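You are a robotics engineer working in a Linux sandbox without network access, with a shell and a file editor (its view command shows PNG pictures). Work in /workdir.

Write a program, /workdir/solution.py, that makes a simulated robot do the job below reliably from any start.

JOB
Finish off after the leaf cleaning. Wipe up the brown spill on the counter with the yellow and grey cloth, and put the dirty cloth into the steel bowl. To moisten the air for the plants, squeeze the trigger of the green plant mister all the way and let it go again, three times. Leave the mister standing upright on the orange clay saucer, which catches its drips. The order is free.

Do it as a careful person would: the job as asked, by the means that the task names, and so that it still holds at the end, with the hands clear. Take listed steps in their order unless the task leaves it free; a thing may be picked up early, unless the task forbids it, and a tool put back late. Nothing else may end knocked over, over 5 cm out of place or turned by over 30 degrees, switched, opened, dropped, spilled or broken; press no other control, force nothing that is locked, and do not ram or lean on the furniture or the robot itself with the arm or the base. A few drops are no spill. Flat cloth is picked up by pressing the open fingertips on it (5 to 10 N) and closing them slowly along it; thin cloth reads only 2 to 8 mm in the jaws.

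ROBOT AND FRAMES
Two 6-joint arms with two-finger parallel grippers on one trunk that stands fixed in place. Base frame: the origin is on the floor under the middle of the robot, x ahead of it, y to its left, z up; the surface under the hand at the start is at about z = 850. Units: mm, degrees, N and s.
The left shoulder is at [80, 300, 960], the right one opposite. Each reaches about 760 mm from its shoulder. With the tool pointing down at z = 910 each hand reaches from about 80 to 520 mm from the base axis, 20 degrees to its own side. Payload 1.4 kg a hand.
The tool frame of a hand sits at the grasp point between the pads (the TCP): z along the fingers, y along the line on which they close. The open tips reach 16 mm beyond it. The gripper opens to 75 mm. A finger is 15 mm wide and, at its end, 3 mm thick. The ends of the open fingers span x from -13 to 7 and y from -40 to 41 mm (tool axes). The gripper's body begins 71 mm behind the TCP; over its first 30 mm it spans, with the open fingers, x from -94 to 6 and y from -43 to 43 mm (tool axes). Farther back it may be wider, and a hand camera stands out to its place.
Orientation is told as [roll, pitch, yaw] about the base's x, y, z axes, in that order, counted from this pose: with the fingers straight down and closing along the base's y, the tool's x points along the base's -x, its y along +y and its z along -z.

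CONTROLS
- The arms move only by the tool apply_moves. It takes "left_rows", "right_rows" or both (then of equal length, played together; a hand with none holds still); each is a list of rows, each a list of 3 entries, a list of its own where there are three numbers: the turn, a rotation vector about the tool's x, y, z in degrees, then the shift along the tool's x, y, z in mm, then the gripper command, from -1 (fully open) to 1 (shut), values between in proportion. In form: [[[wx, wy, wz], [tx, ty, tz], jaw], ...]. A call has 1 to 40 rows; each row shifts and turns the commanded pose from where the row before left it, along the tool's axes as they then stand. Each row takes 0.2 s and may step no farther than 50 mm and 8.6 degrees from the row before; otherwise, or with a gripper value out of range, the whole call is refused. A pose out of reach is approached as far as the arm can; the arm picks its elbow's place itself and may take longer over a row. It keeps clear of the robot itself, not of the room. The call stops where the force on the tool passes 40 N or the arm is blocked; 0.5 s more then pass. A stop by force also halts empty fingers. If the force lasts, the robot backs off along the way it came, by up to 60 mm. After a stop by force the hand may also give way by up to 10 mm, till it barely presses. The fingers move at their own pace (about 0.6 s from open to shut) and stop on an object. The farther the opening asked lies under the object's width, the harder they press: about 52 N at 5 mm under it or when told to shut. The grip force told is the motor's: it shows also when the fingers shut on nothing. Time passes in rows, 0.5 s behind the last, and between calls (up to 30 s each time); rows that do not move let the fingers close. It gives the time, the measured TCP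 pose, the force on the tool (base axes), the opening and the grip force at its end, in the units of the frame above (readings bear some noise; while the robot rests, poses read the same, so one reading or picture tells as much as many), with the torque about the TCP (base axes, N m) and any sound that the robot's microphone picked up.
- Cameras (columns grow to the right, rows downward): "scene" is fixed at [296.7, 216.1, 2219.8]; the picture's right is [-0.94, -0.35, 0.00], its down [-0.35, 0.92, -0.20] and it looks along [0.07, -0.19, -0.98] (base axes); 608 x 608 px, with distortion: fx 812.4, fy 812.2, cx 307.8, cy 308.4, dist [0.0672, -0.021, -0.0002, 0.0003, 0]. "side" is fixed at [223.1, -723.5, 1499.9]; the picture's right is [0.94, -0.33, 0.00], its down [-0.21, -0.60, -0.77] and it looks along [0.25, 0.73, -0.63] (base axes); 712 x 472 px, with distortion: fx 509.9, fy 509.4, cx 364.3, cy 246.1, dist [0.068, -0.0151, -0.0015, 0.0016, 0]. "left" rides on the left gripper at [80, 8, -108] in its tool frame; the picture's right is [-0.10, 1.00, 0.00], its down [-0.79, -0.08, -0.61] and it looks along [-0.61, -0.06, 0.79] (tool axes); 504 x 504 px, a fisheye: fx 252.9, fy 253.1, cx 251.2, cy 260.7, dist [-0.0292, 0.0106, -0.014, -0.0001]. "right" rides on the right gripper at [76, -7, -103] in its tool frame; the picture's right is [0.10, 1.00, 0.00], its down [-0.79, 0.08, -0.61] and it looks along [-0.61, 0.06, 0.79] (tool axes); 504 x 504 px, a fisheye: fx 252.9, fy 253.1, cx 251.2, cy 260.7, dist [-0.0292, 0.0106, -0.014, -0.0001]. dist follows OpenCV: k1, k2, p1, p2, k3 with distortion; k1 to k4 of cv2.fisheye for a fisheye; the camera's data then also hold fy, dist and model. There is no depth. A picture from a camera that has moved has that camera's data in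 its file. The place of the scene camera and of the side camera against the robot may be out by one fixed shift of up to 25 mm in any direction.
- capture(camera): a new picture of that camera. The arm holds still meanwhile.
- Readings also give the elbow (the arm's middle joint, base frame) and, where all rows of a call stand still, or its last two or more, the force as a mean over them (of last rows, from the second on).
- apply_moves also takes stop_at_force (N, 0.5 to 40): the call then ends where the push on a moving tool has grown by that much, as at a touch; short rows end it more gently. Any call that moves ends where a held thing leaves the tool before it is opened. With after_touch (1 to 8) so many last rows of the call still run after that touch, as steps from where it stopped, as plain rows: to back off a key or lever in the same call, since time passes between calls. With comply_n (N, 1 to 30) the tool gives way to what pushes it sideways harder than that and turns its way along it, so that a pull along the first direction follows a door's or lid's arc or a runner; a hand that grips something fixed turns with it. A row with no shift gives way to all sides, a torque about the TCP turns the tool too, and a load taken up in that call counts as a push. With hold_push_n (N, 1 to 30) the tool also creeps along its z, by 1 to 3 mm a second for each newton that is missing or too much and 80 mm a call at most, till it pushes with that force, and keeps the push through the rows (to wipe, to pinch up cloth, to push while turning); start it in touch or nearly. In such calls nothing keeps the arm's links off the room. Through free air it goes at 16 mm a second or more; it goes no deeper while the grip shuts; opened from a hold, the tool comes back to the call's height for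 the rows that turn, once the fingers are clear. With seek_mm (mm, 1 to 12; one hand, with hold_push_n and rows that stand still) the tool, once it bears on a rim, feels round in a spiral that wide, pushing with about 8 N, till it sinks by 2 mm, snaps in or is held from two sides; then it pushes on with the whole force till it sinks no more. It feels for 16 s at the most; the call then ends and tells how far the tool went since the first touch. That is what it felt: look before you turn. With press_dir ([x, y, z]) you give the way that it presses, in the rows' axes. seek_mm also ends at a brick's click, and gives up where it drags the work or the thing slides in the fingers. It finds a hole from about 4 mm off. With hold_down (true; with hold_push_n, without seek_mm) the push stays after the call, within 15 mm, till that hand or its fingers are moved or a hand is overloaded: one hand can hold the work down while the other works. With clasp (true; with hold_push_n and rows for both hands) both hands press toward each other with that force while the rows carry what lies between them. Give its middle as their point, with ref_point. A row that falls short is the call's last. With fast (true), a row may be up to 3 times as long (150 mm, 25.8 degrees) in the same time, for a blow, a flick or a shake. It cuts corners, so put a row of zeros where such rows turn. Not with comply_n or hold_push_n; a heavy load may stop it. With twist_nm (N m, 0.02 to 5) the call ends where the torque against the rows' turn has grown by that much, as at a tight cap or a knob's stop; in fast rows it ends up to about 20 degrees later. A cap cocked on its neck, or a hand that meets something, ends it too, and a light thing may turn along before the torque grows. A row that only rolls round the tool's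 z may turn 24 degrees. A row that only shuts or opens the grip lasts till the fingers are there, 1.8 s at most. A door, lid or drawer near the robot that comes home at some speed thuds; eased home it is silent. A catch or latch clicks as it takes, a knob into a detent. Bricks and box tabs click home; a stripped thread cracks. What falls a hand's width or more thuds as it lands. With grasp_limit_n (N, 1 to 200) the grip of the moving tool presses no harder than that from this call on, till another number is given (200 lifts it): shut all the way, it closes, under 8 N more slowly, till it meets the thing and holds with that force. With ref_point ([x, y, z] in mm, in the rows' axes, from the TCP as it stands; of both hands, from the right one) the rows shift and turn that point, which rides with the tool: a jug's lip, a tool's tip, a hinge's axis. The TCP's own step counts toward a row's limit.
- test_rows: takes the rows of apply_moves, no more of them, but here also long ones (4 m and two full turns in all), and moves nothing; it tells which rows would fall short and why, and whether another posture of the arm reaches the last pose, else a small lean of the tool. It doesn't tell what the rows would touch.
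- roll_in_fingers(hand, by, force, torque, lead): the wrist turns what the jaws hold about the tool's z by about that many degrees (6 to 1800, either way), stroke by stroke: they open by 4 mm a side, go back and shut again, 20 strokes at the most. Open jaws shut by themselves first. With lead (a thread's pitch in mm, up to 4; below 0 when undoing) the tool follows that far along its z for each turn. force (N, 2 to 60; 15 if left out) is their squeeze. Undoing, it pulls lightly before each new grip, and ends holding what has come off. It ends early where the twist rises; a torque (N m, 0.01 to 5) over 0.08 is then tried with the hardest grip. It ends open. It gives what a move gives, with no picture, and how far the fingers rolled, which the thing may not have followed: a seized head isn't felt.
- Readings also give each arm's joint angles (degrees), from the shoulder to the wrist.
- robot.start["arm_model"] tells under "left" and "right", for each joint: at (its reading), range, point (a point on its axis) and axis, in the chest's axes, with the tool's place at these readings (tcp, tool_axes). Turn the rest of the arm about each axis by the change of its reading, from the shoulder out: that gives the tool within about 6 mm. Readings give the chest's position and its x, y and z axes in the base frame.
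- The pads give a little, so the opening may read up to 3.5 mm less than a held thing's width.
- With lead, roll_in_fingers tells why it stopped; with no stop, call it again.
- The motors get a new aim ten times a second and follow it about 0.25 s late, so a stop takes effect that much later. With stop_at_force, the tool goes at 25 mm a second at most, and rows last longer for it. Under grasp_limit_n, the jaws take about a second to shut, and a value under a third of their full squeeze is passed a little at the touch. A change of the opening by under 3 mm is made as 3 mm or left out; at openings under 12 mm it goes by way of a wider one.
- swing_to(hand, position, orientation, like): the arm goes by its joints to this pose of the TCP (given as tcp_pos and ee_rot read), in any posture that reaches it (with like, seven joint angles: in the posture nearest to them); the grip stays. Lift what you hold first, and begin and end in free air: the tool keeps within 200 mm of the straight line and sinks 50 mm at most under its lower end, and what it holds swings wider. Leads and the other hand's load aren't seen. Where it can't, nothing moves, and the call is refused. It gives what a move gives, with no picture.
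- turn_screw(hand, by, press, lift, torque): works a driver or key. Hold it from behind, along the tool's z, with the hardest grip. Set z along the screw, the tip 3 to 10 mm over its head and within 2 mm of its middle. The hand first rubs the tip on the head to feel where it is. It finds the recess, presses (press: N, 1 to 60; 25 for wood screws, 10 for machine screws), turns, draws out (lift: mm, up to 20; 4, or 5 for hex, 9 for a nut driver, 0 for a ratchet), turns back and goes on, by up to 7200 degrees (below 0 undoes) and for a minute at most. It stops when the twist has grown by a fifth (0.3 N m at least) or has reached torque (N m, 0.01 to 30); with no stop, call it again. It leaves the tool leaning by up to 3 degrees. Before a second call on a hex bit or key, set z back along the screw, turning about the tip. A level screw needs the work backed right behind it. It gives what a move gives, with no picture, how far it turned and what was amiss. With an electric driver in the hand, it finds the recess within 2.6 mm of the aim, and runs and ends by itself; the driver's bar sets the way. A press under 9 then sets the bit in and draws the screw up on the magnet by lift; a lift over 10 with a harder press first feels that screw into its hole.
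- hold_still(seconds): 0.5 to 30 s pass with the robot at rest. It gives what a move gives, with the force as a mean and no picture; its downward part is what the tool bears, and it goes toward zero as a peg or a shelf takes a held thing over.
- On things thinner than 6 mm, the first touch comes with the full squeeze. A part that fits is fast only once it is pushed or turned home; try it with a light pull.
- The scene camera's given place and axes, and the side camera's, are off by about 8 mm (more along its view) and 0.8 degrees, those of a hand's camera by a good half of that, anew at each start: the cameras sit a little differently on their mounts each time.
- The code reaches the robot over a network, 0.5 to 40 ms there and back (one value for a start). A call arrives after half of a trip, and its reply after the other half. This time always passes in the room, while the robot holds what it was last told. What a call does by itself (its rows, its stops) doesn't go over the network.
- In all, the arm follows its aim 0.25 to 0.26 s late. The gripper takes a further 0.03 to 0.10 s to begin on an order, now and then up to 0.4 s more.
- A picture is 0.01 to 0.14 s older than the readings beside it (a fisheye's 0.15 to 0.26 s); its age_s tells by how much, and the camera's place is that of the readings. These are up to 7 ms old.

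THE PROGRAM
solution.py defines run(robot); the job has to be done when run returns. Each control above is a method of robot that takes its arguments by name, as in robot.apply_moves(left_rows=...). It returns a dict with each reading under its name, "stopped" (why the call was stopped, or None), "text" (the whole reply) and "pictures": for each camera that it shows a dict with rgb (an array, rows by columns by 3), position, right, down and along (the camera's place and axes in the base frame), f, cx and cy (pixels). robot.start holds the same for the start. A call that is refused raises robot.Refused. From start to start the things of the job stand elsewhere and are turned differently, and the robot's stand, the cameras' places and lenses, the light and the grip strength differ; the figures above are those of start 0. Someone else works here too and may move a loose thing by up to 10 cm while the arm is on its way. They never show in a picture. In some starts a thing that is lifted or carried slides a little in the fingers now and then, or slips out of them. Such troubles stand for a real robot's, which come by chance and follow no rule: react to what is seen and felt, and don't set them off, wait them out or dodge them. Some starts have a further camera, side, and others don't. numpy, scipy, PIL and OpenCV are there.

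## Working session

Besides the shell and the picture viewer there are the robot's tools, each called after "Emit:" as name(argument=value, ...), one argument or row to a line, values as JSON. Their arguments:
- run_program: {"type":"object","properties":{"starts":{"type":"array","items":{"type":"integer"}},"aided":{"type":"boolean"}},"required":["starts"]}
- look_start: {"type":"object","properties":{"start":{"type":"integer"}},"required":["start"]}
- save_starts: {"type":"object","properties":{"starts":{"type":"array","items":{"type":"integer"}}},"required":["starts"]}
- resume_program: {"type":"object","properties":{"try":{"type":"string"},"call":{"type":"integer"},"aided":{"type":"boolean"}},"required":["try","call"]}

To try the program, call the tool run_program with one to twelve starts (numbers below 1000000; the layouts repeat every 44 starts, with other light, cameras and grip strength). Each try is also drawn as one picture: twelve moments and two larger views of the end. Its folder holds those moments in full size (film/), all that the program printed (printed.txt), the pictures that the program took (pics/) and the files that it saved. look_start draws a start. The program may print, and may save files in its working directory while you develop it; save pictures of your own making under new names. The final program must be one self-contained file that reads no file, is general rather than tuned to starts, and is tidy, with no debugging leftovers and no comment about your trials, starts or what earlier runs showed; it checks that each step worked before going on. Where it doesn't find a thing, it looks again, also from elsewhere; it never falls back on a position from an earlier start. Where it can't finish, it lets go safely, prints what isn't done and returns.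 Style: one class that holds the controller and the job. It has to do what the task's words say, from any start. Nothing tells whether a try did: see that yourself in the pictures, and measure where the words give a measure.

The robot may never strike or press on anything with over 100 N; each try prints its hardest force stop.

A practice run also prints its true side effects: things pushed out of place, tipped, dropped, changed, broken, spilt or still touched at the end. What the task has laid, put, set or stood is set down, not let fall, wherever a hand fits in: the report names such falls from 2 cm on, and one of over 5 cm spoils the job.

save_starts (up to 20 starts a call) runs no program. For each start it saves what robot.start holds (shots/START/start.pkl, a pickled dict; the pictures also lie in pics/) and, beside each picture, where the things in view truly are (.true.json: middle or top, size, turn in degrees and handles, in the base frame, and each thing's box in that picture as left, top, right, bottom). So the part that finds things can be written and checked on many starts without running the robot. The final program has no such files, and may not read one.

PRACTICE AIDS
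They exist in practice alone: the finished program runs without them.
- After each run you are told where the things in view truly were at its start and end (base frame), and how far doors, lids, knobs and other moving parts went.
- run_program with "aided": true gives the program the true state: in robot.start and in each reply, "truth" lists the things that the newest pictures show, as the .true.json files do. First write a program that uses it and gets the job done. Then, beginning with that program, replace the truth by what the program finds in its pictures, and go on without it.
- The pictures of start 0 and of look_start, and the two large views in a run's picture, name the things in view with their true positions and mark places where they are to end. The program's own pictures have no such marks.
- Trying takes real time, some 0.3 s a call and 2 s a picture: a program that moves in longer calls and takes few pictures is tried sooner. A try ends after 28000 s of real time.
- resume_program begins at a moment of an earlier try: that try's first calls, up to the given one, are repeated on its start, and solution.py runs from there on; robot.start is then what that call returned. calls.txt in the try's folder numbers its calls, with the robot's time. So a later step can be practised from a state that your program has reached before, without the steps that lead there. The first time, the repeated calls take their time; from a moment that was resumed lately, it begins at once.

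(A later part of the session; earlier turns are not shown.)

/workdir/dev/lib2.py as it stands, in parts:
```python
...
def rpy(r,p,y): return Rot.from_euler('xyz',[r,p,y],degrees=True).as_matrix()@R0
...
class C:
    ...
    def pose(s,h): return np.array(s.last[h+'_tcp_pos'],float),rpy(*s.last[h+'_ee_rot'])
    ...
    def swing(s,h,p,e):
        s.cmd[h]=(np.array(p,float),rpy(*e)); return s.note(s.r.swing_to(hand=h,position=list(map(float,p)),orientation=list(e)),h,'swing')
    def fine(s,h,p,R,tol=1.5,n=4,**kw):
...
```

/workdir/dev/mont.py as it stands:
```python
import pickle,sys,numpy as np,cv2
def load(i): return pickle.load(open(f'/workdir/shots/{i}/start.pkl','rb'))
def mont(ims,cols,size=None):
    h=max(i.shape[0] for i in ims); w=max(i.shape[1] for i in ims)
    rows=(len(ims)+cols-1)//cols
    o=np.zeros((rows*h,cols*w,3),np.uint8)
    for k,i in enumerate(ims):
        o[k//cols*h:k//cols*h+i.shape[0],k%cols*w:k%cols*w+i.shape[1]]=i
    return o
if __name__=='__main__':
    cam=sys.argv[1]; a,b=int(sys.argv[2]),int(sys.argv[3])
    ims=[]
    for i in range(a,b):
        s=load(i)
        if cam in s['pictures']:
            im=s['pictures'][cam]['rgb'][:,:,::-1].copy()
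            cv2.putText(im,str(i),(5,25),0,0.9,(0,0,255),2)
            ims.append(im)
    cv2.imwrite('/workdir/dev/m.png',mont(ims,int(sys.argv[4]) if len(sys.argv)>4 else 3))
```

View /workdir/dev/m.png

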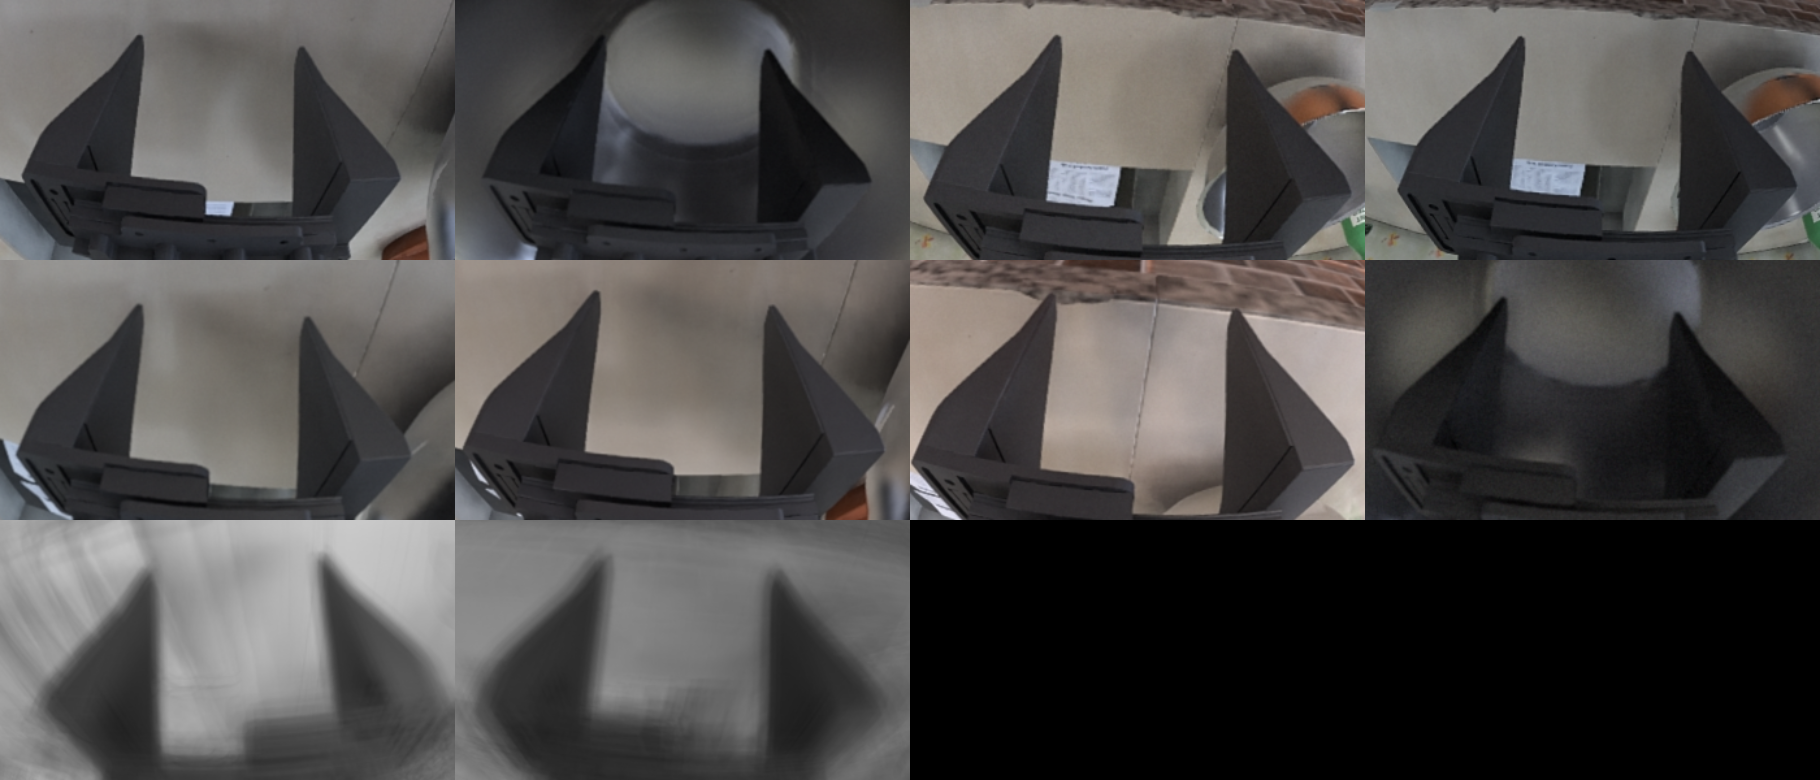

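```bash
cd /workdir; mkdir -p src; cat > src/20_camera.py <<'E'
    # ------------------------------------------------------------------ cameras

    @staticmethod
    def project(pic, points):
        """Pixels of base-frame points."""
        axes = np.array([pic['right'], pic['down'], pic['along']])
        x, y, z = np.moveaxis((np.asarray(points, float) - pic['position']) @ axes.T, -1, 0)
        k = pic.get('dist', np.zeros(5))
        if pic.get('model') == 'fisheye':
            radius = np.maximum(np.hypot(x, y), 1e-9)
            angle = np.minimum(np.arctan2(radius, z), 1.35)
            gain = angle * np.polyval([k[3], k[2], k[1], k[0], 1], angle ** 2) / radius
            u, v = x * gain, y * gain
        else:
            a, b = x / np.maximum(z, 1), y / np.maximum(z, 1)
            r2 = np.minimum(a * a + b * b, 2.0)
            gain = np.polyval([k[4], k[1], k[0], 1], r2)
            u = a * gain + 2 * k[2] * a * b + k[3] * (r2 + 2 * a * a)
            v = b * gain + 2 * k[3] * a * b + k[2] * (r2 + 2 * b * b)
        return np.stack([pic['cx'] + pic['f'] * u, pic['cy'] + pic.get('fy', pic['f']) * v], -1)

    @staticmethod
    def in_view(pic, pixels, margin=2):
        """Which pixels lie in the lit part of the picture."""
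        rows, columns = pic['rgb'].shape[:2]
        u, v = pixels[..., 0], pixels[..., 1]
        seen = (u > margin) & (v > margin) & (u < columns - 1 - margin) & (v < rows - 1 - margin)
        if pic.get('model') == 'fisheye':
            seen &= np.hypot(u - pic['cx'], v - pic['cy']) < FISHEYE_RIM * pic['f'] - margin
        return seen

    @staticmethod
    def sample(image, pixels):
        """Bilinear values of a one-channel image."""
        return ndimage.map_coordinates(image, [pixels[..., 1], pixels[..., 0]], order=1, mode='nearest')

    @classmethod
    def silhouette(cls, eye, parts, others=(), spacing=3.0):
        """Points round the union of convex parts as seen from eye, and the edge's direction at each.

        Stretches that overlap one of the other parts are left out.
        """
        ahead = cls.unit(np.vstack(parts).mean(0) - eye)
        across = cls.unit(np.cross(ahead, np.eye(3)[np.argmin(abs(ahead))]))
        plane = np.array([across, np.cross(ahead, across)]).T

        def flat(points):
            return (points - eye) @ plane / np.maximum((points - eye) @ ahead, 5)[:, None]

        hulls = [ConvexHull(flat(part)) for part in [*parts, *others]]
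        found = []
        for part, hull in zip(parts, hulls):
            loop = part[np.r_[hull.vertices, hull.vertices[0]]]
            steps = np.diff(loop, axis=0)
            ends = np.cumsum(np.linalg.norm(steps, axis=1))
            marks = np.arange(spacing / 2, ends[-1], spacing)
            index = np.searchsorted(ends, marks)
            along = cls.unit(steps[index])
            points = loop[index + 1] - along * (ends[index] - marks)[:, None]
            slack = 1.0 / np.linalg.norm(points - eye, axis=1)
            free = np.ones(len(points), bool)
            for other in hulls:
                if other is not hull:
                    free &= (flat(points) @ other.equations[:, :2].T + other.equations[:, 2]).max(1) > slack
            found.append(np.hstack([points, along])[free])
        found = np.vstack(found)
        return found[:, :3], found[:, 3:]

    def edge_profiles(self, pic, image, points, along, reach):
        """How sharply the image falls outward across the edges, up to reach pixels off them."""
        pixels = self.project(pic, points)
        tangent = self.unit(self.project(pic, points + 0.5 * along) - pixels)
        normal = np.c_[tangent[:, 1], -tangent[:, 0]]
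        offsets = np.arange(-reach - 2, reach + 2.01, 0.5)
        grid = pixels[:, None] + offsets[:, None] * normal[:, None]
        values = sum(self.sample(image, grid + side * tangent[:, None]) for side in (-1, 0, 1)) / 3
        fall = -2 * ndimage.gaussian_filter1d(values, 1.6, axis=1, order=1, mode='nearest')
        return pixels, normal, offsets[3:-3], (fall * self.in_view(pic, grid, 4))[:, 3:-3]

    def fit_model(self, pic, layers, pose, slack, reaches, others=()):
        """Move a model till its outline lies on the picture's edges.

        layers: pairs of an image and the convex parts that are bright in it.
        slack: how far the pose may plausibly be off (mm along, degrees about the base's axes).
        others: base-frame parts that may hide the model.
        Returns the pose, the share of the outline that found its edge, and their strength.
        """
        slack = np.asarray(slack, float)

        def moved(x):
            return pose[0] + x[:3] * slack[:3], self.turn(x[3:] * slack[3:]) @ pose[1]

        def misses(x):
            origin, axes = moved(x)
            return ((self.project(pic, model @ axes.T + origin) - goal) * normal).sum(1)

        x = np.zeros(6)
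        for reach in reaches:
            origin, axes = moved(x)
            eye = (pic['position'] - origin) @ axes
            found = []
            for image, parts in layers:
                if image is None:
                    continue
                rest = [part for _, more in layers if more is not parts for part in more]
                rest += [(part - origin) @ axes for part in others]
                points, along = self.silhouette(eye, parts, rest)
                pixels, normal, offsets, fall = self.edge_profiles(
                    pic, image, points @ axes.T + origin, along @ axes.T, reach)
                best = 1 + np.argmax((fall * (1 - 0.4 * (offsets / reach) ** 2))[:, 1:-1], axis=1)
                before, peak, after = (fall[np.arange(len(best)), best + i] for i in (-1, 0, 1))
                fine = np.clip(0.25 * (after - before) / np.maximum(2 * peak - before - after, 1e-6), -0.5, 0.5)
                goal = pixels + (offsets[best] + fine)[:, None] * normal
                found.append(np.c_[points, goal, normal, peak][self.in_view(pic, pixels, 5)])
            found = np.vstack(found)
            if len(found) < 12:
                return pose, 0.0, 0.0
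            model, goal, normal, peak = found[:, :3], found[:, 3:5], found[:, 5:7], found[:, 7]
            trust = np.clip(peak / max(0.5 * np.percentile(peak, 75), EDGE_FLOOR), 0, 1)
            for _ in range(4):
                miss = misses(x)
                weight = trust / (1 + (miss / (0.3 * reach)) ** 2)
                jacobian = np.array([misses(x + 1e-3 * step) - miss for step in np.eye(6)]).T / 1e-3
                x -= np.linalg.solve(jacobian.T @ (weight[:, None] * jacobian) + np.eye(6),
                                     jacobian.T @ (weight * miss) + x)
        good = (abs(misses(x)) < 1.2) & (peak > EDGE_FLOOR)
        return moved(x), good.mean(), float((peak * good).mean())

E
cat > src/10_geometry.py <<'E'
    # ----------------------------------------------------------------- geometry

    @staticmethod
    def unit(vectors):
        vectors = np.asarray(vectors, float)
        return vectors / np.maximum(np.linalg.norm(vectors, axis=-1, keepdims=True), 1e-9)

    @staticmethod
    def turn(vector):
        """Rotation matrix of a rotation vector in degrees."""
        return Rotation.from_rotvec(np.asarray(vector, float), degrees=True).as_matrix()

    @staticmethod
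    def turn_vector(matrix):
        return Rotation.from_matrix(matrix).as_rotvec(degrees=True)

    @staticmethod
    def attitude(roll, pitch, yaw):
        """Tool axes (as columns) for an orientation as the robot tells it."""
        return Rotation.from_euler('xyz', [roll, pitch, yaw], degrees=True).as_matrix() @ np.diag([-1.0, 1, -1])

    @staticmethod
    def lathe(profile, count=24):
        """Corners of a round part with this (height, radius) profile."""
        angles = np.arange(count) * 2 * np.pi / count
        return np.vstack([np.c_[r * np.cos(angles), r * np.sin(angles), np.full(count, h)] for h, r in profile])

    @staticmethod
    def prism(profile, half_width):
        """Corners of a flat-sided part with this (x, z) profile."""
        return np.array([[x, side * half_width, z] for x, z in profile for side in (-1, 1)], float)

E
cat > src/00_head.py <<'E'
"""Mist the air, stand the mister on its saucer, wipe up the spill and put the cloth in the bowl."""
import itertools

import cv2
import numpy as np
from scipy import ndimage
from scipy.spatial import ConvexHull
from scipy.spatial.transform import Rotation

FISHEYE_RIM = 1.0
EDGE_FLOOR = 2.0


class LeafCareFinish:
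E
cat > dev/fing.py <<'E'
import sys; sys.path.insert(0,'/workdir/dev')
from mont import *; from kin import rpy
exec(''.join(open('/workdir/src/'+f).read() for f in ('00_head.py','10_geometry.py','20_camera.py')))
np.set_printoptions(precision=2,suppress=True,linewidth=200)
J=LeafCareFinish.__new__(LeafCareFinish)
im=np.mean([load(i)['pictures']['left']['rgb'].mean(2) for i in range(44)],0)
v,u=np.mgrid[:504,:504]; r=np.hypot(u-251.2,v-260.7)
print([(k,int(im[(abs(r-k)<.5)&(v>330)].mean())) for k in range(246,270,2)])
# sections: z, sloped-edge x, thickness at the straight edge
Z=np.array([16,10,0,-12,-24,-36.]); X=-5-(16-Z)*.97; Tk=np.array([2,3.5,6,10,15,20.]); tipz=16.;  IN=np.zeros(6)
def parts():
    out=[]
    for s in (-1,1):
        sec=[np.array([[7,s*37.5,z],[7,s*(37.5+t),z],[x,s*(37.5+i),z],[x,s*(38.5+i),z]]) for z,x,t,i in zip(Z,X,Tk,IN)]
        out+=[np.vstack(sec[k:k+2]) for k in range(len(sec)-1)]
    return out
def base(): return [np.array([[x,y,z] for x in (-90,8) for y in (-62,62) for z in (-35,-70)],float)]
pics=[]
for h,sy in (('left',1),('right',-1)):
    for i in range(44):
        s=load(i); p=dict(s['pictures'][h]); R=rpy(*s[h+'_ee_rot'])
        p['position']=np.array([80,8*sy,-108.])
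        for k in ('right','down','along'): p[k]=R.T@p[k]
        pics.append(p)
# mean pictures back-projected on the finger's planes after alignment
poses=[(np.zeros(3),np.eye(3))]*len(pics)
res=[J.fit_model(p,[(-p['rgb'].astype(float).mean(2),parts())],(np.zeros(3),np.eye(3)),[3,3,3,.4,.4,.4],[10,6,3,2],base()) for p in pics]
T=np.array([r[0][0] for r in res]); ok=np.array([r[1] for r in res]); print(ok.round(1)); print(T[:44].mean(0),T[44:].mean(0),T.std(0))
S=8; A=[];
for side in (-1,1):
  yy,zz=np.meshgrid(np.arange(25,70,1/S),np.arange(25,-45,-1/S)); xx,z2=np.meshgrid(np.arange(15,-65,-1/S),np.arange(25,-45,-1/S))
  for P in (np.stack([np.full(yy.shape,7),side*yy,zz],-1),np.stack([xx,np.full(xx.shape,side*37.5),z2],-1)):
    acc=[]
    for p,r in zip(pics,res):
        if r[1]>np.median(ok): acc.append(J.sample(p['rgb'].astype(float).mean(2),J.project(p,P@r[0][1].T+r[0][0])))
    a=cv2.cvtColor(np.clip(np.mean(acc,0)*1.5,0,255).astype(np.uint8),cv2.COLOR_GRAY2BGR)
    for k,(z,x,t) in enumerate(zip(Z,X,Tk)):
        cv2.circle(a,(int((12.5+t)*S) if P.shape[1]==yy.shape[1] else int((15-x)*S),int((25-z)*S)),2,(0,0,255),-1)
    cv2.line(a,(int(12.5*S) if P.shape[1]==yy.shape[1] else 8*S,0),(int(12.5*S) if P.shape[1]==yy.shape[1] else 8*S,999),(0,255,0))
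    A.append(a)
cv2.imwrite('/workdir/dev/m.png',np.hstack(A))
E
python3 dev/fing.py
```

```text
[(246, 143), (248, 146), (250, 149), (252, 151), (254, 151), (256, 151), (258, 149), (260, 147), (262, 148), (264, 149), (266, 151), (268, 152)]
[0.8 0.6 0.8 0.8 0.9 0.8 0.8 0.8 0.8 0.8 0.8 0.8 0.8 0.8 0.7 0.8 0.8 0.8 0.8 0.8 0.8 0.8 0.8 0.8 0.7 0.8 0.8 0.9 0.8 0.7 0.8 0.8 0.8 0.7 0.8 0.7 0.8 0.8 0.7 0.8 0.8 0.8 0.8 0.7 0.4 0.7 0.8 0.8 0.8
 0.8 0.8 0.8 0.9 0.8 0.8 0.8 0.8 0.7 0.8 0.8 0.8 0.8 0.8 0.8 0.8 0.8 0.8 0.8 0.9 0.9 0.8 0.8 0.9 0.8 0.7 0.8 0.8 0.8 0.8 0.5 0.8 0.8 0.9 0.7 0.8 0.8 0.4 0.8]
[-1.64 -0.34 -2.06] [-2.33 -1.06 -1.78] [2.98 2.55 3.77]
```

View /workdir/dev/m.png

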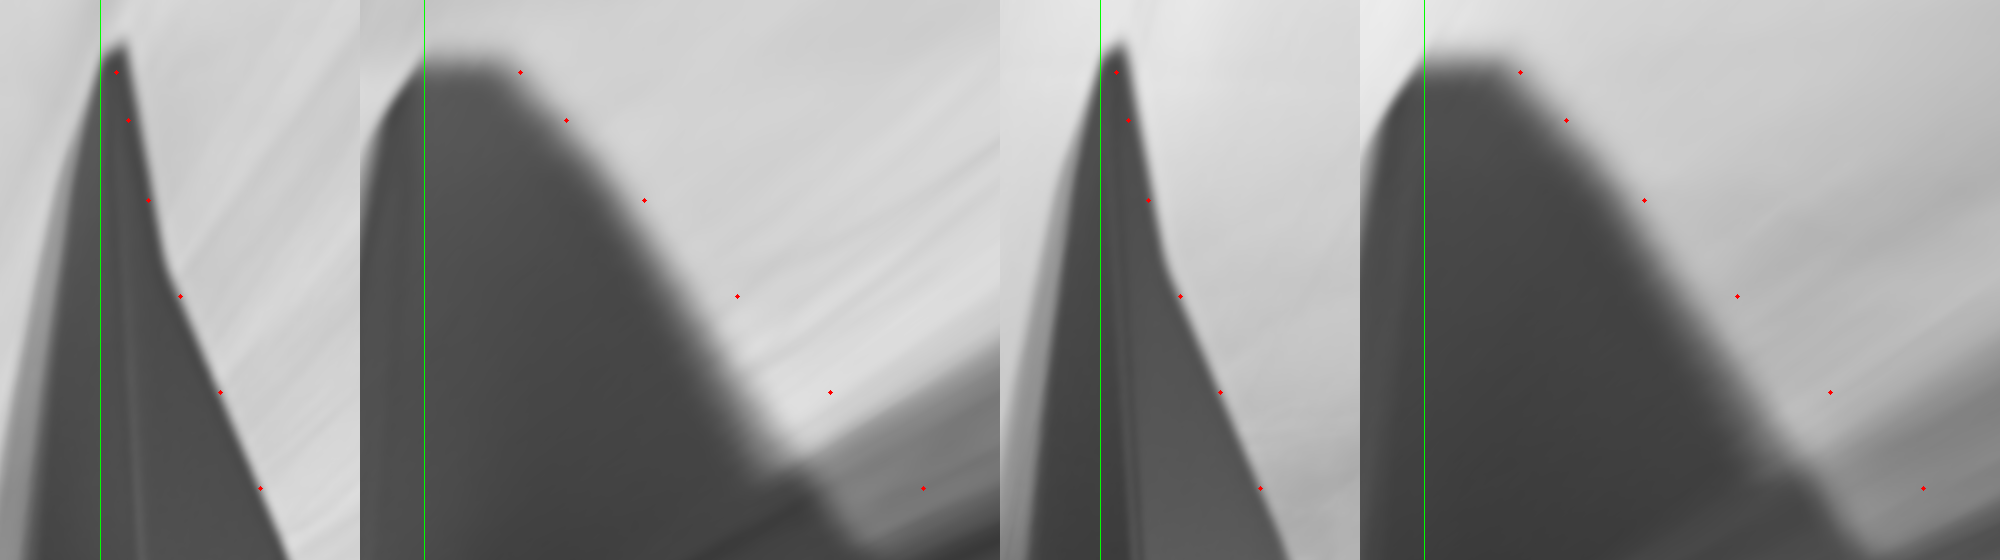

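```bash
cd /workdir; cat > dev/fing2.py <<'E'
exec(open('/workdir/dev/fing.py').read().split('# mean pictures')[0].replace('range(246,270,2)','range(270,300,2)'))
from scipy.optimize import minimize
def parts(w):
    Z=np.array([w[0],2,w[1],-36]); X=-5-(16-Z)*.97; Tk=w[2:6]; IN=w[6:10]
    out=[]
    for s in (-1,1):
        sec=[np.array([[7,s*(37.5+i),z],[7,s*(37.5+t),z],[x,s*(37.5+i),z],[x,s*(38.5+i),z]]) for z,x,t,i in zip(Z,X,Tk,IN)]
        out+=[np.vstack(sec[k:k+2]) for k in range(len(sec)-1)]
    return out
w=np.array([16,-8,2.5,5.5,8,20,0,.5,1,3.])
G=[-p['rgb'].astype(float).mean(2) for p in pics]
for it in range(4):
    res=[J.fit_model(p,[(g,parts(w))],(np.zeros(3),np.eye(3)),[3,3,3,.4,.4,.4],[10,6,3,2],base()) for p,g in zip(pics,G)]
    T=np.array([r[0][0] for r in res]); ok=np.array([r[1] for r in res]); Rv=np.array([J.turn_vector(r[0][1]) for r in res])
    print(w,ok.mean(),T[:44].mean(0),T[44:].mean(0),T.std(0),Rv.mean(0),Rv.std(0))
    m=T[ok>.7].mean(0); mr=Rv[ok>.7].mean(0)
    sel=np.argsort(-ok)[:24]
    def cost(w):
        P=parts(w); c=0
        for k in sel:
            o,A=T[k]-m,J.turn(Rv[k]-mr); p=pics[k]
            pts,al=J.silhouette((p['position']-o)@A,P,base())
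            _,_,off,fall=J.edge_profiles(p,G[k],pts@A.T+o,al@A.T,1)
            c-=fall[:,len(off)//2].mean()
        return c/len(sel)
    if it<3: w=minimize(cost,w,method='Powell',options=dict(maxfev=350,xtol=.03)).x
E
time python3 dev/fing2.py
```

```text
[(270, 93), (272, 1), (274, 0), (276, 0), (278, 0), (280, 0), (282, 0), (284, 0), (286, 0), (288, 0), (290, 0), (292, 0), (294, 0), (296, 0), (298, 0)]
[16.  -8.   2.5  5.5  8.  20.   0.   0.5  1.   3. ] 0.8694136739120527 [-1.4  -0.29 -1.63] [-2.22 -1.1  -1.5 ] [3.05 2.54 4.17] [ 0.04  0.31 -0.02] [0.18 0.05 0.12]
[ 13.58 -14.46   1.97   4.14   7.3   17.02  -0.5    1.01  -1.52   0.56] 0.9685797099029617 [ 0.52 -0.14 -0.24] [-0.44 -1.26  0.17] [3.07 2.57 4.3 ] [ 0.04  0.1  -0.02] [0.18 0.09 0.14]
[ 13.43 -14.52   1.82   4.32   7.22  16.84  -0.6    1.17  -1.45  -1.13] 0.9566228973453288 [ 0.52 -0.12 -0.1 ] [-0.43 -1.25  0.25] [3.05 2.56 4.31] [ 0.03  0.05 -0.02] [0.18 0.09 0.14]
[ 13.49 -14.54   1.95   4.32   7.23  16.89  -0.59   1.17  -1.34  -1.18] 0.9577841091967013 [ 0.5  -0.12 -0.12] [-0.45 -1.25  0.22] [3.06 2.57 4.31] [ 0.04  0.04 -0.02] [0.18 0.09 0.14]
real	0m48.400s
user	0m47.236s
sys	0m0.594s
```

```bash
cd /workdir; python3 - <<'E'
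s=open('dev/fing2.py').read()
a=s.index('def parts(w)'); b=s.index('G=[')
s=s[:a]+'''def parts(w):
    Z=np.array([w[0],-9,-36]); X=w[1:4]; Tk=w[4:7]
    out=[]
    for s in (-1,1):
        sec=[np.array([[6,s*37.5,z],[6,s*(37.5+t),z],[x,s*37.5,z],[x,s*38.5,z]]) for z,x,t in zip(Z,X,Tk)]
        out+=[np.vstack(sec[k:k+2]) for k in range(len(sec)-1)]
    return out
w=np.array([15.3,-5,-25,-46,2.2,7,19])
'''+s[b:]
open('dev/fing2.py','w').write(s)
E
python3 dev/fing2.py | tail -4
```

```text
[ 15.3  -5.  -25.  -46.    2.2   7.   19. ] 0.9726250777028614 [ 0.21 -0.21 -0.21] [-0.72 -1.19  0.08] [3.11 2.59 4.46] [ 0.04  0.37 -0.  ] [0.16 0.07 0.11]
[ 15.19  -5.33 -25.01 -45.13   2.96   6.43  17.9 ] 0.9815758908065843 [ 0.44 -0.21  0.04] [-0.52 -1.19  0.41] [3.12 2.59 4.51] [ 0.06  0.09 -0.  ] [0.2  0.09 0.14]
[ 15.15  -5.17 -25.28 -45.39   2.81   6.39  17.66] 0.9810592665282086 [ 0.54 -0.2   0.08] [-0.42 -1.19  0.45] [3.12 2.58 4.51] [0.06 0.08 0.  ] [0.2  0.09 0.14]
[ 15.07  -5.24 -25.34 -45.45   2.8    6.41  17.47] 0.9811108717139948 [ 0.57 -0.2   0.13] [-0.4  -1.19  0.51] [3.12 2.58 4.51] [0.06 0.04 0.  ] [0.2  0.09 0.14]
```

```bash
cd /workdir; sed -i 's/^FISHEYE_RIM = 1.0/FISHEYE_RIM = 1.06/' src/00_head.py; cat > src/30_models.py <<'E'
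    # ------------------------------------------------------------------- shapes

    @classmethod
    def mister_parts(cls):
        """The mister's green and white parts: x toward the nozzle, z up from the foot."""
        green = [cls.lathe([(0, 30.5), (3, 33), (101, 33), (106, 31.8), (141.5, 12)], 32),
                 cls.lathe([(141.5, 12), (162, 12)]),
                 cls.lathe([(162, 14.5), (181, 14.5)]),
                 cls.lathe([(181, 10.5), (194, 10.5)]),
                 cls.prism([(31, 200), (39, 200), (46, 175), (39.5, 175)], 6),
                 cls.prism([(46, 175), (39.5, 175), (38.5, 155), (43.5, 155)], 6),
                 cls.prism([(44, 205), (57, 205), (57, 221), (44, 221)], 8)]
        white = [cls.prism([(43, 203), (43, 223), (39, 225), (-26, 222), (-33, 215), (-37, 200),
                            (-17, 193), (11, 193)], 12),
                 cls.prism([(-37, 200), (-40, 185), (-35, 178), (-17, 193)], 12)]
        return green, white

    @staticmethod
    def finger_parts(opening):
        """The fingers in the tool frame, and the block that they stand on."""
        fingers = []
        for side in (-1, 1):
            face = opening / 2
            sections = [[[6, side * face, z], [6, side * (face + thick), z],
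                         [back, side * face, z], [back, side * (face + 1), z]]
                        for z, back, thick in FINGER_SECTIONS]
            fingers += [np.array(a + b, float) for a, b in zip(sections, sections[1:])]
        block = np.array(list(itertools.product((-90, 8), (-25 - face, 25 + face), (-35, -70))), float)
        return fingers, block

    @staticmethod
    def greenness(pic):
        rgb = pic['rgb'].astype(np.float32)
        return rgb[..., 1] - 0.9 * rgb[..., 0] - 0.25 * rgb[..., 2]

E
python3 - <<'E'
s=open('/workdir/src/00_head.py').read()
s=s.replace("EDGE_FLOOR = 2.0\n","EDGE_FLOOR = 2.0\nFINGER_SECTIONS = ((15.1, -5.2, 2.8), (-9, -25.3, 6.4), (-36, -45.4, 17.5))\n")
open('/workdir/src/00_head.py','w').write(s)
E
cat > dev/core.py <<'E'
import sys,glob; sys.path.insert(0,'/workdir/dev')
from mont import *; from tab import truth
exec(''.join(open(f).read() for f in sorted(glob.glob('/workdir/src/*.py'))))
np.set_printoptions(precision=1,suppress=True,linewidth=200)
def overlay(J,pic,parts,pose,others=(),S=2,im=None,col=(0,0,255)):
    if im is None: im=cv2.resize(pic['rgb'][:,:,::-1],None,fx=S,fy=S,interpolation=cv2.INTER_CUBIC)
    o,A=pose; pts,_=J.silhouette((pic['position']-o)@A,parts,[(p-o)@A for p in others],2.0)
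    for u in J.project(pic,pts@A.T+o): cv2.circle(im,tuple(((u+.5)*S*8-4).astype(int)),5,col,-1,cv2.LINE_AA,3)
    return im
E
cat > dev/mfit.py <<'E'
exec(open('/workdir/dev/core.py').read())
J=LeafCareFinish.__new__(LeafCareFinish); G,W=J.mister_parts()
ims=[]
for run,h,idx in (('004','left',(1,2,3)),('007','left',(0,1,2,3)),('007','right',(0,1,2,3)),('008','right',(0,))):
    Lg=pickle.load(open(glob.glob('/workdir/runs/'+run+'*')[0]+'/log.pkl','rb')); st={}; k=-1; mount=None
    for e in Lg:
        st.update(e[1]); r=e[1]
        if h in r.get('pictures',{}):
            k+=1
            if k not in idx: continue
            p=r['pictures'][h]; P=np.array(st[h+'_tcp_pos']); R=J.attitude(*st[h+'_ee_rot'])
            F,B=J.finger_parts(st[h+'_opening'])
            (Ph,Rh),ok,_=J.fit_model(p,[(-p['rgb'].astype(float).mean(2),F),(None,[B])],(P,R),[4,4,4,.4,.4,.4],[10,6,3,2])
            m=[t for t in r['truth'] if t['name']=='plant mister'][0]
            hand=[f@Rh.T+Ph for f in F+[B]]
            pose,ok2,sg=J.fit_model(p,[(J.greenness(p),G),(None,W)],(np.r_[m['centre'][:2],m['centre'][2]-81],J.turn([0,0,90])),[20,20,20,5,5,4],[20,12,8,5,3,2],hand)
            neck=pose[0]+pose[1]@[0,0,162]
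            print(run,h,k,'mount',R.T@(Ph-P),'%.2f'%ok,'| foot',pose[0],'rot',J.turn_vector(pose[1]@J.turn([0,0,-90])),'%.2f %.1f'%(ok2,sg),'collar foot in hand',Rh.T@(neck-Ph),'TCP in mister',pose[1].T@(Ph-pose[0]))
            im=overlay(J,p,G+W,pose,hand,3); overlay(J,p,F,(Ph,Rh),im=im,S=3,col=(255,255,0))
            ims.append(im[400:1000,480:1000])
cv2.imwrite('/workdir/dev/m.png',mont(ims,4))
E
time python3 dev/mfit.py
```

```text
004 left 1 mount [-4.1 -3.6  2.7] 1.00 | foot [667.5  89.9 850.5] rot [ 1.1 -0.3  1.1] 0.92 10.2 collar foot in hand [ 12.1 -13.6 122.7] TCP in mister [ 17.3 122.3 173.4]
004 left 2 mount [-4.  -3.4  2.6] 1.00 | foot [666.8  91.2 849. ] rot [1.3 0.5 0.6] 0.91 11.1 collar foot in hand [ -2.2 -12.   70.4] TCP in mister [ 13.1  70.2 158. ]
004 left 3 mount [-3.7 -3.4  3.1] 1.00 | foot [666.   94.2 851.9] rot [ 1.3 -0.4 -0.3] 0.91 12.2 collar foot in hand [75.2 -8.8 65.9] TCP in mister [ 10.8  64.7 238.1]
007 left 0 mount [-4.1 -3.5  2.8] 1.00 | foot [665.   87.6 850.1] rot [1.2 0.5 0.2] 0.87 11.5 collar foot in hand [ -1.2 -16.9  64. ] TCP in mister [ 17.3  63.5 154.4]
007 left 1 mount [-3.9 -3.4  2.9] 0.91 | foot [665.9  89.1 851.7] rot [ 1.2  0.3 -0.9] 0.88 10.0 collar foot in hand [ -6.8 -15.7   9.8] TCP in mister [ 15.4   9.3 153.9]
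007 left 2 mount [-3.2 -3.2  1.4] 0.77 | foot [665.3 120.4 857.1] rot [11.   1.1 -4.5] 0.84 7.8 collar foot in hand [-10.3  -8.1  11.4] TCP in mister [  5.   10.6 149.1]
007 left 3 mount [-3.8 -3.1  2.6] 0.91 | foot [664.8 120.3 855.2] rot [9.  0.9 0.4] 0.90 8.7 collar foot in hand [-10.   -7.1   9.8] TCP in mister [  5.3   8.7 150.1]
007 right 0 mount [-0.2 -4.3 -1.5] 0.56 | foot [676.7 132.7 865.5] rot [ 0.2 -1.1 -5.7] 0.87 9.5 collar foot in hand [-25.8  -1.8  84.1] TCP in mister [-23.3  80.3 134.8]
007 right 1 mount [-0.8 -4.2 -1. ] 0.58 | foot [650.9 133.  865.6] rot [-0.6 10.  -8.4] 0.48 4.8 collar foot in hand [-23.3  -2.3  23.6] TCP in mister [ -5.1  17.7 134.3]
007 right 2 mount [ 3.4 -2.5 -1.9] 0.19 | foot [637.2 135.  865.4] rot [ 1.3 15.3  2.1] 0.47 4.2 collar foot in hand [-21.3  -5.1  24.8] TCP in mister [  0.2  17.5 133.9]
007 right 3 mount [ 4.  -2.6 -3.1] 0.19 | foot [657.4 139.9 916.5] rot [2.6 9.1 1.2] 0.48 4.7 collar foot in hand [-24.2  -5.5  30.1] TCP in mister [ -1.1  25.1 132.2]
008 right 0 mount [-1.4  1.9 -0. ] 0.65 | foot [672.9 -16.4 845. ] rot [-2.7  0.6  0.3] 0.83 9.9 collar foot in hand [ 1.5  0.3 18.5] TCP in mister [ -1.8  18.4 162.6]
real	0m1.783s
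user	0m1.609s
sys	0m0.164s
```

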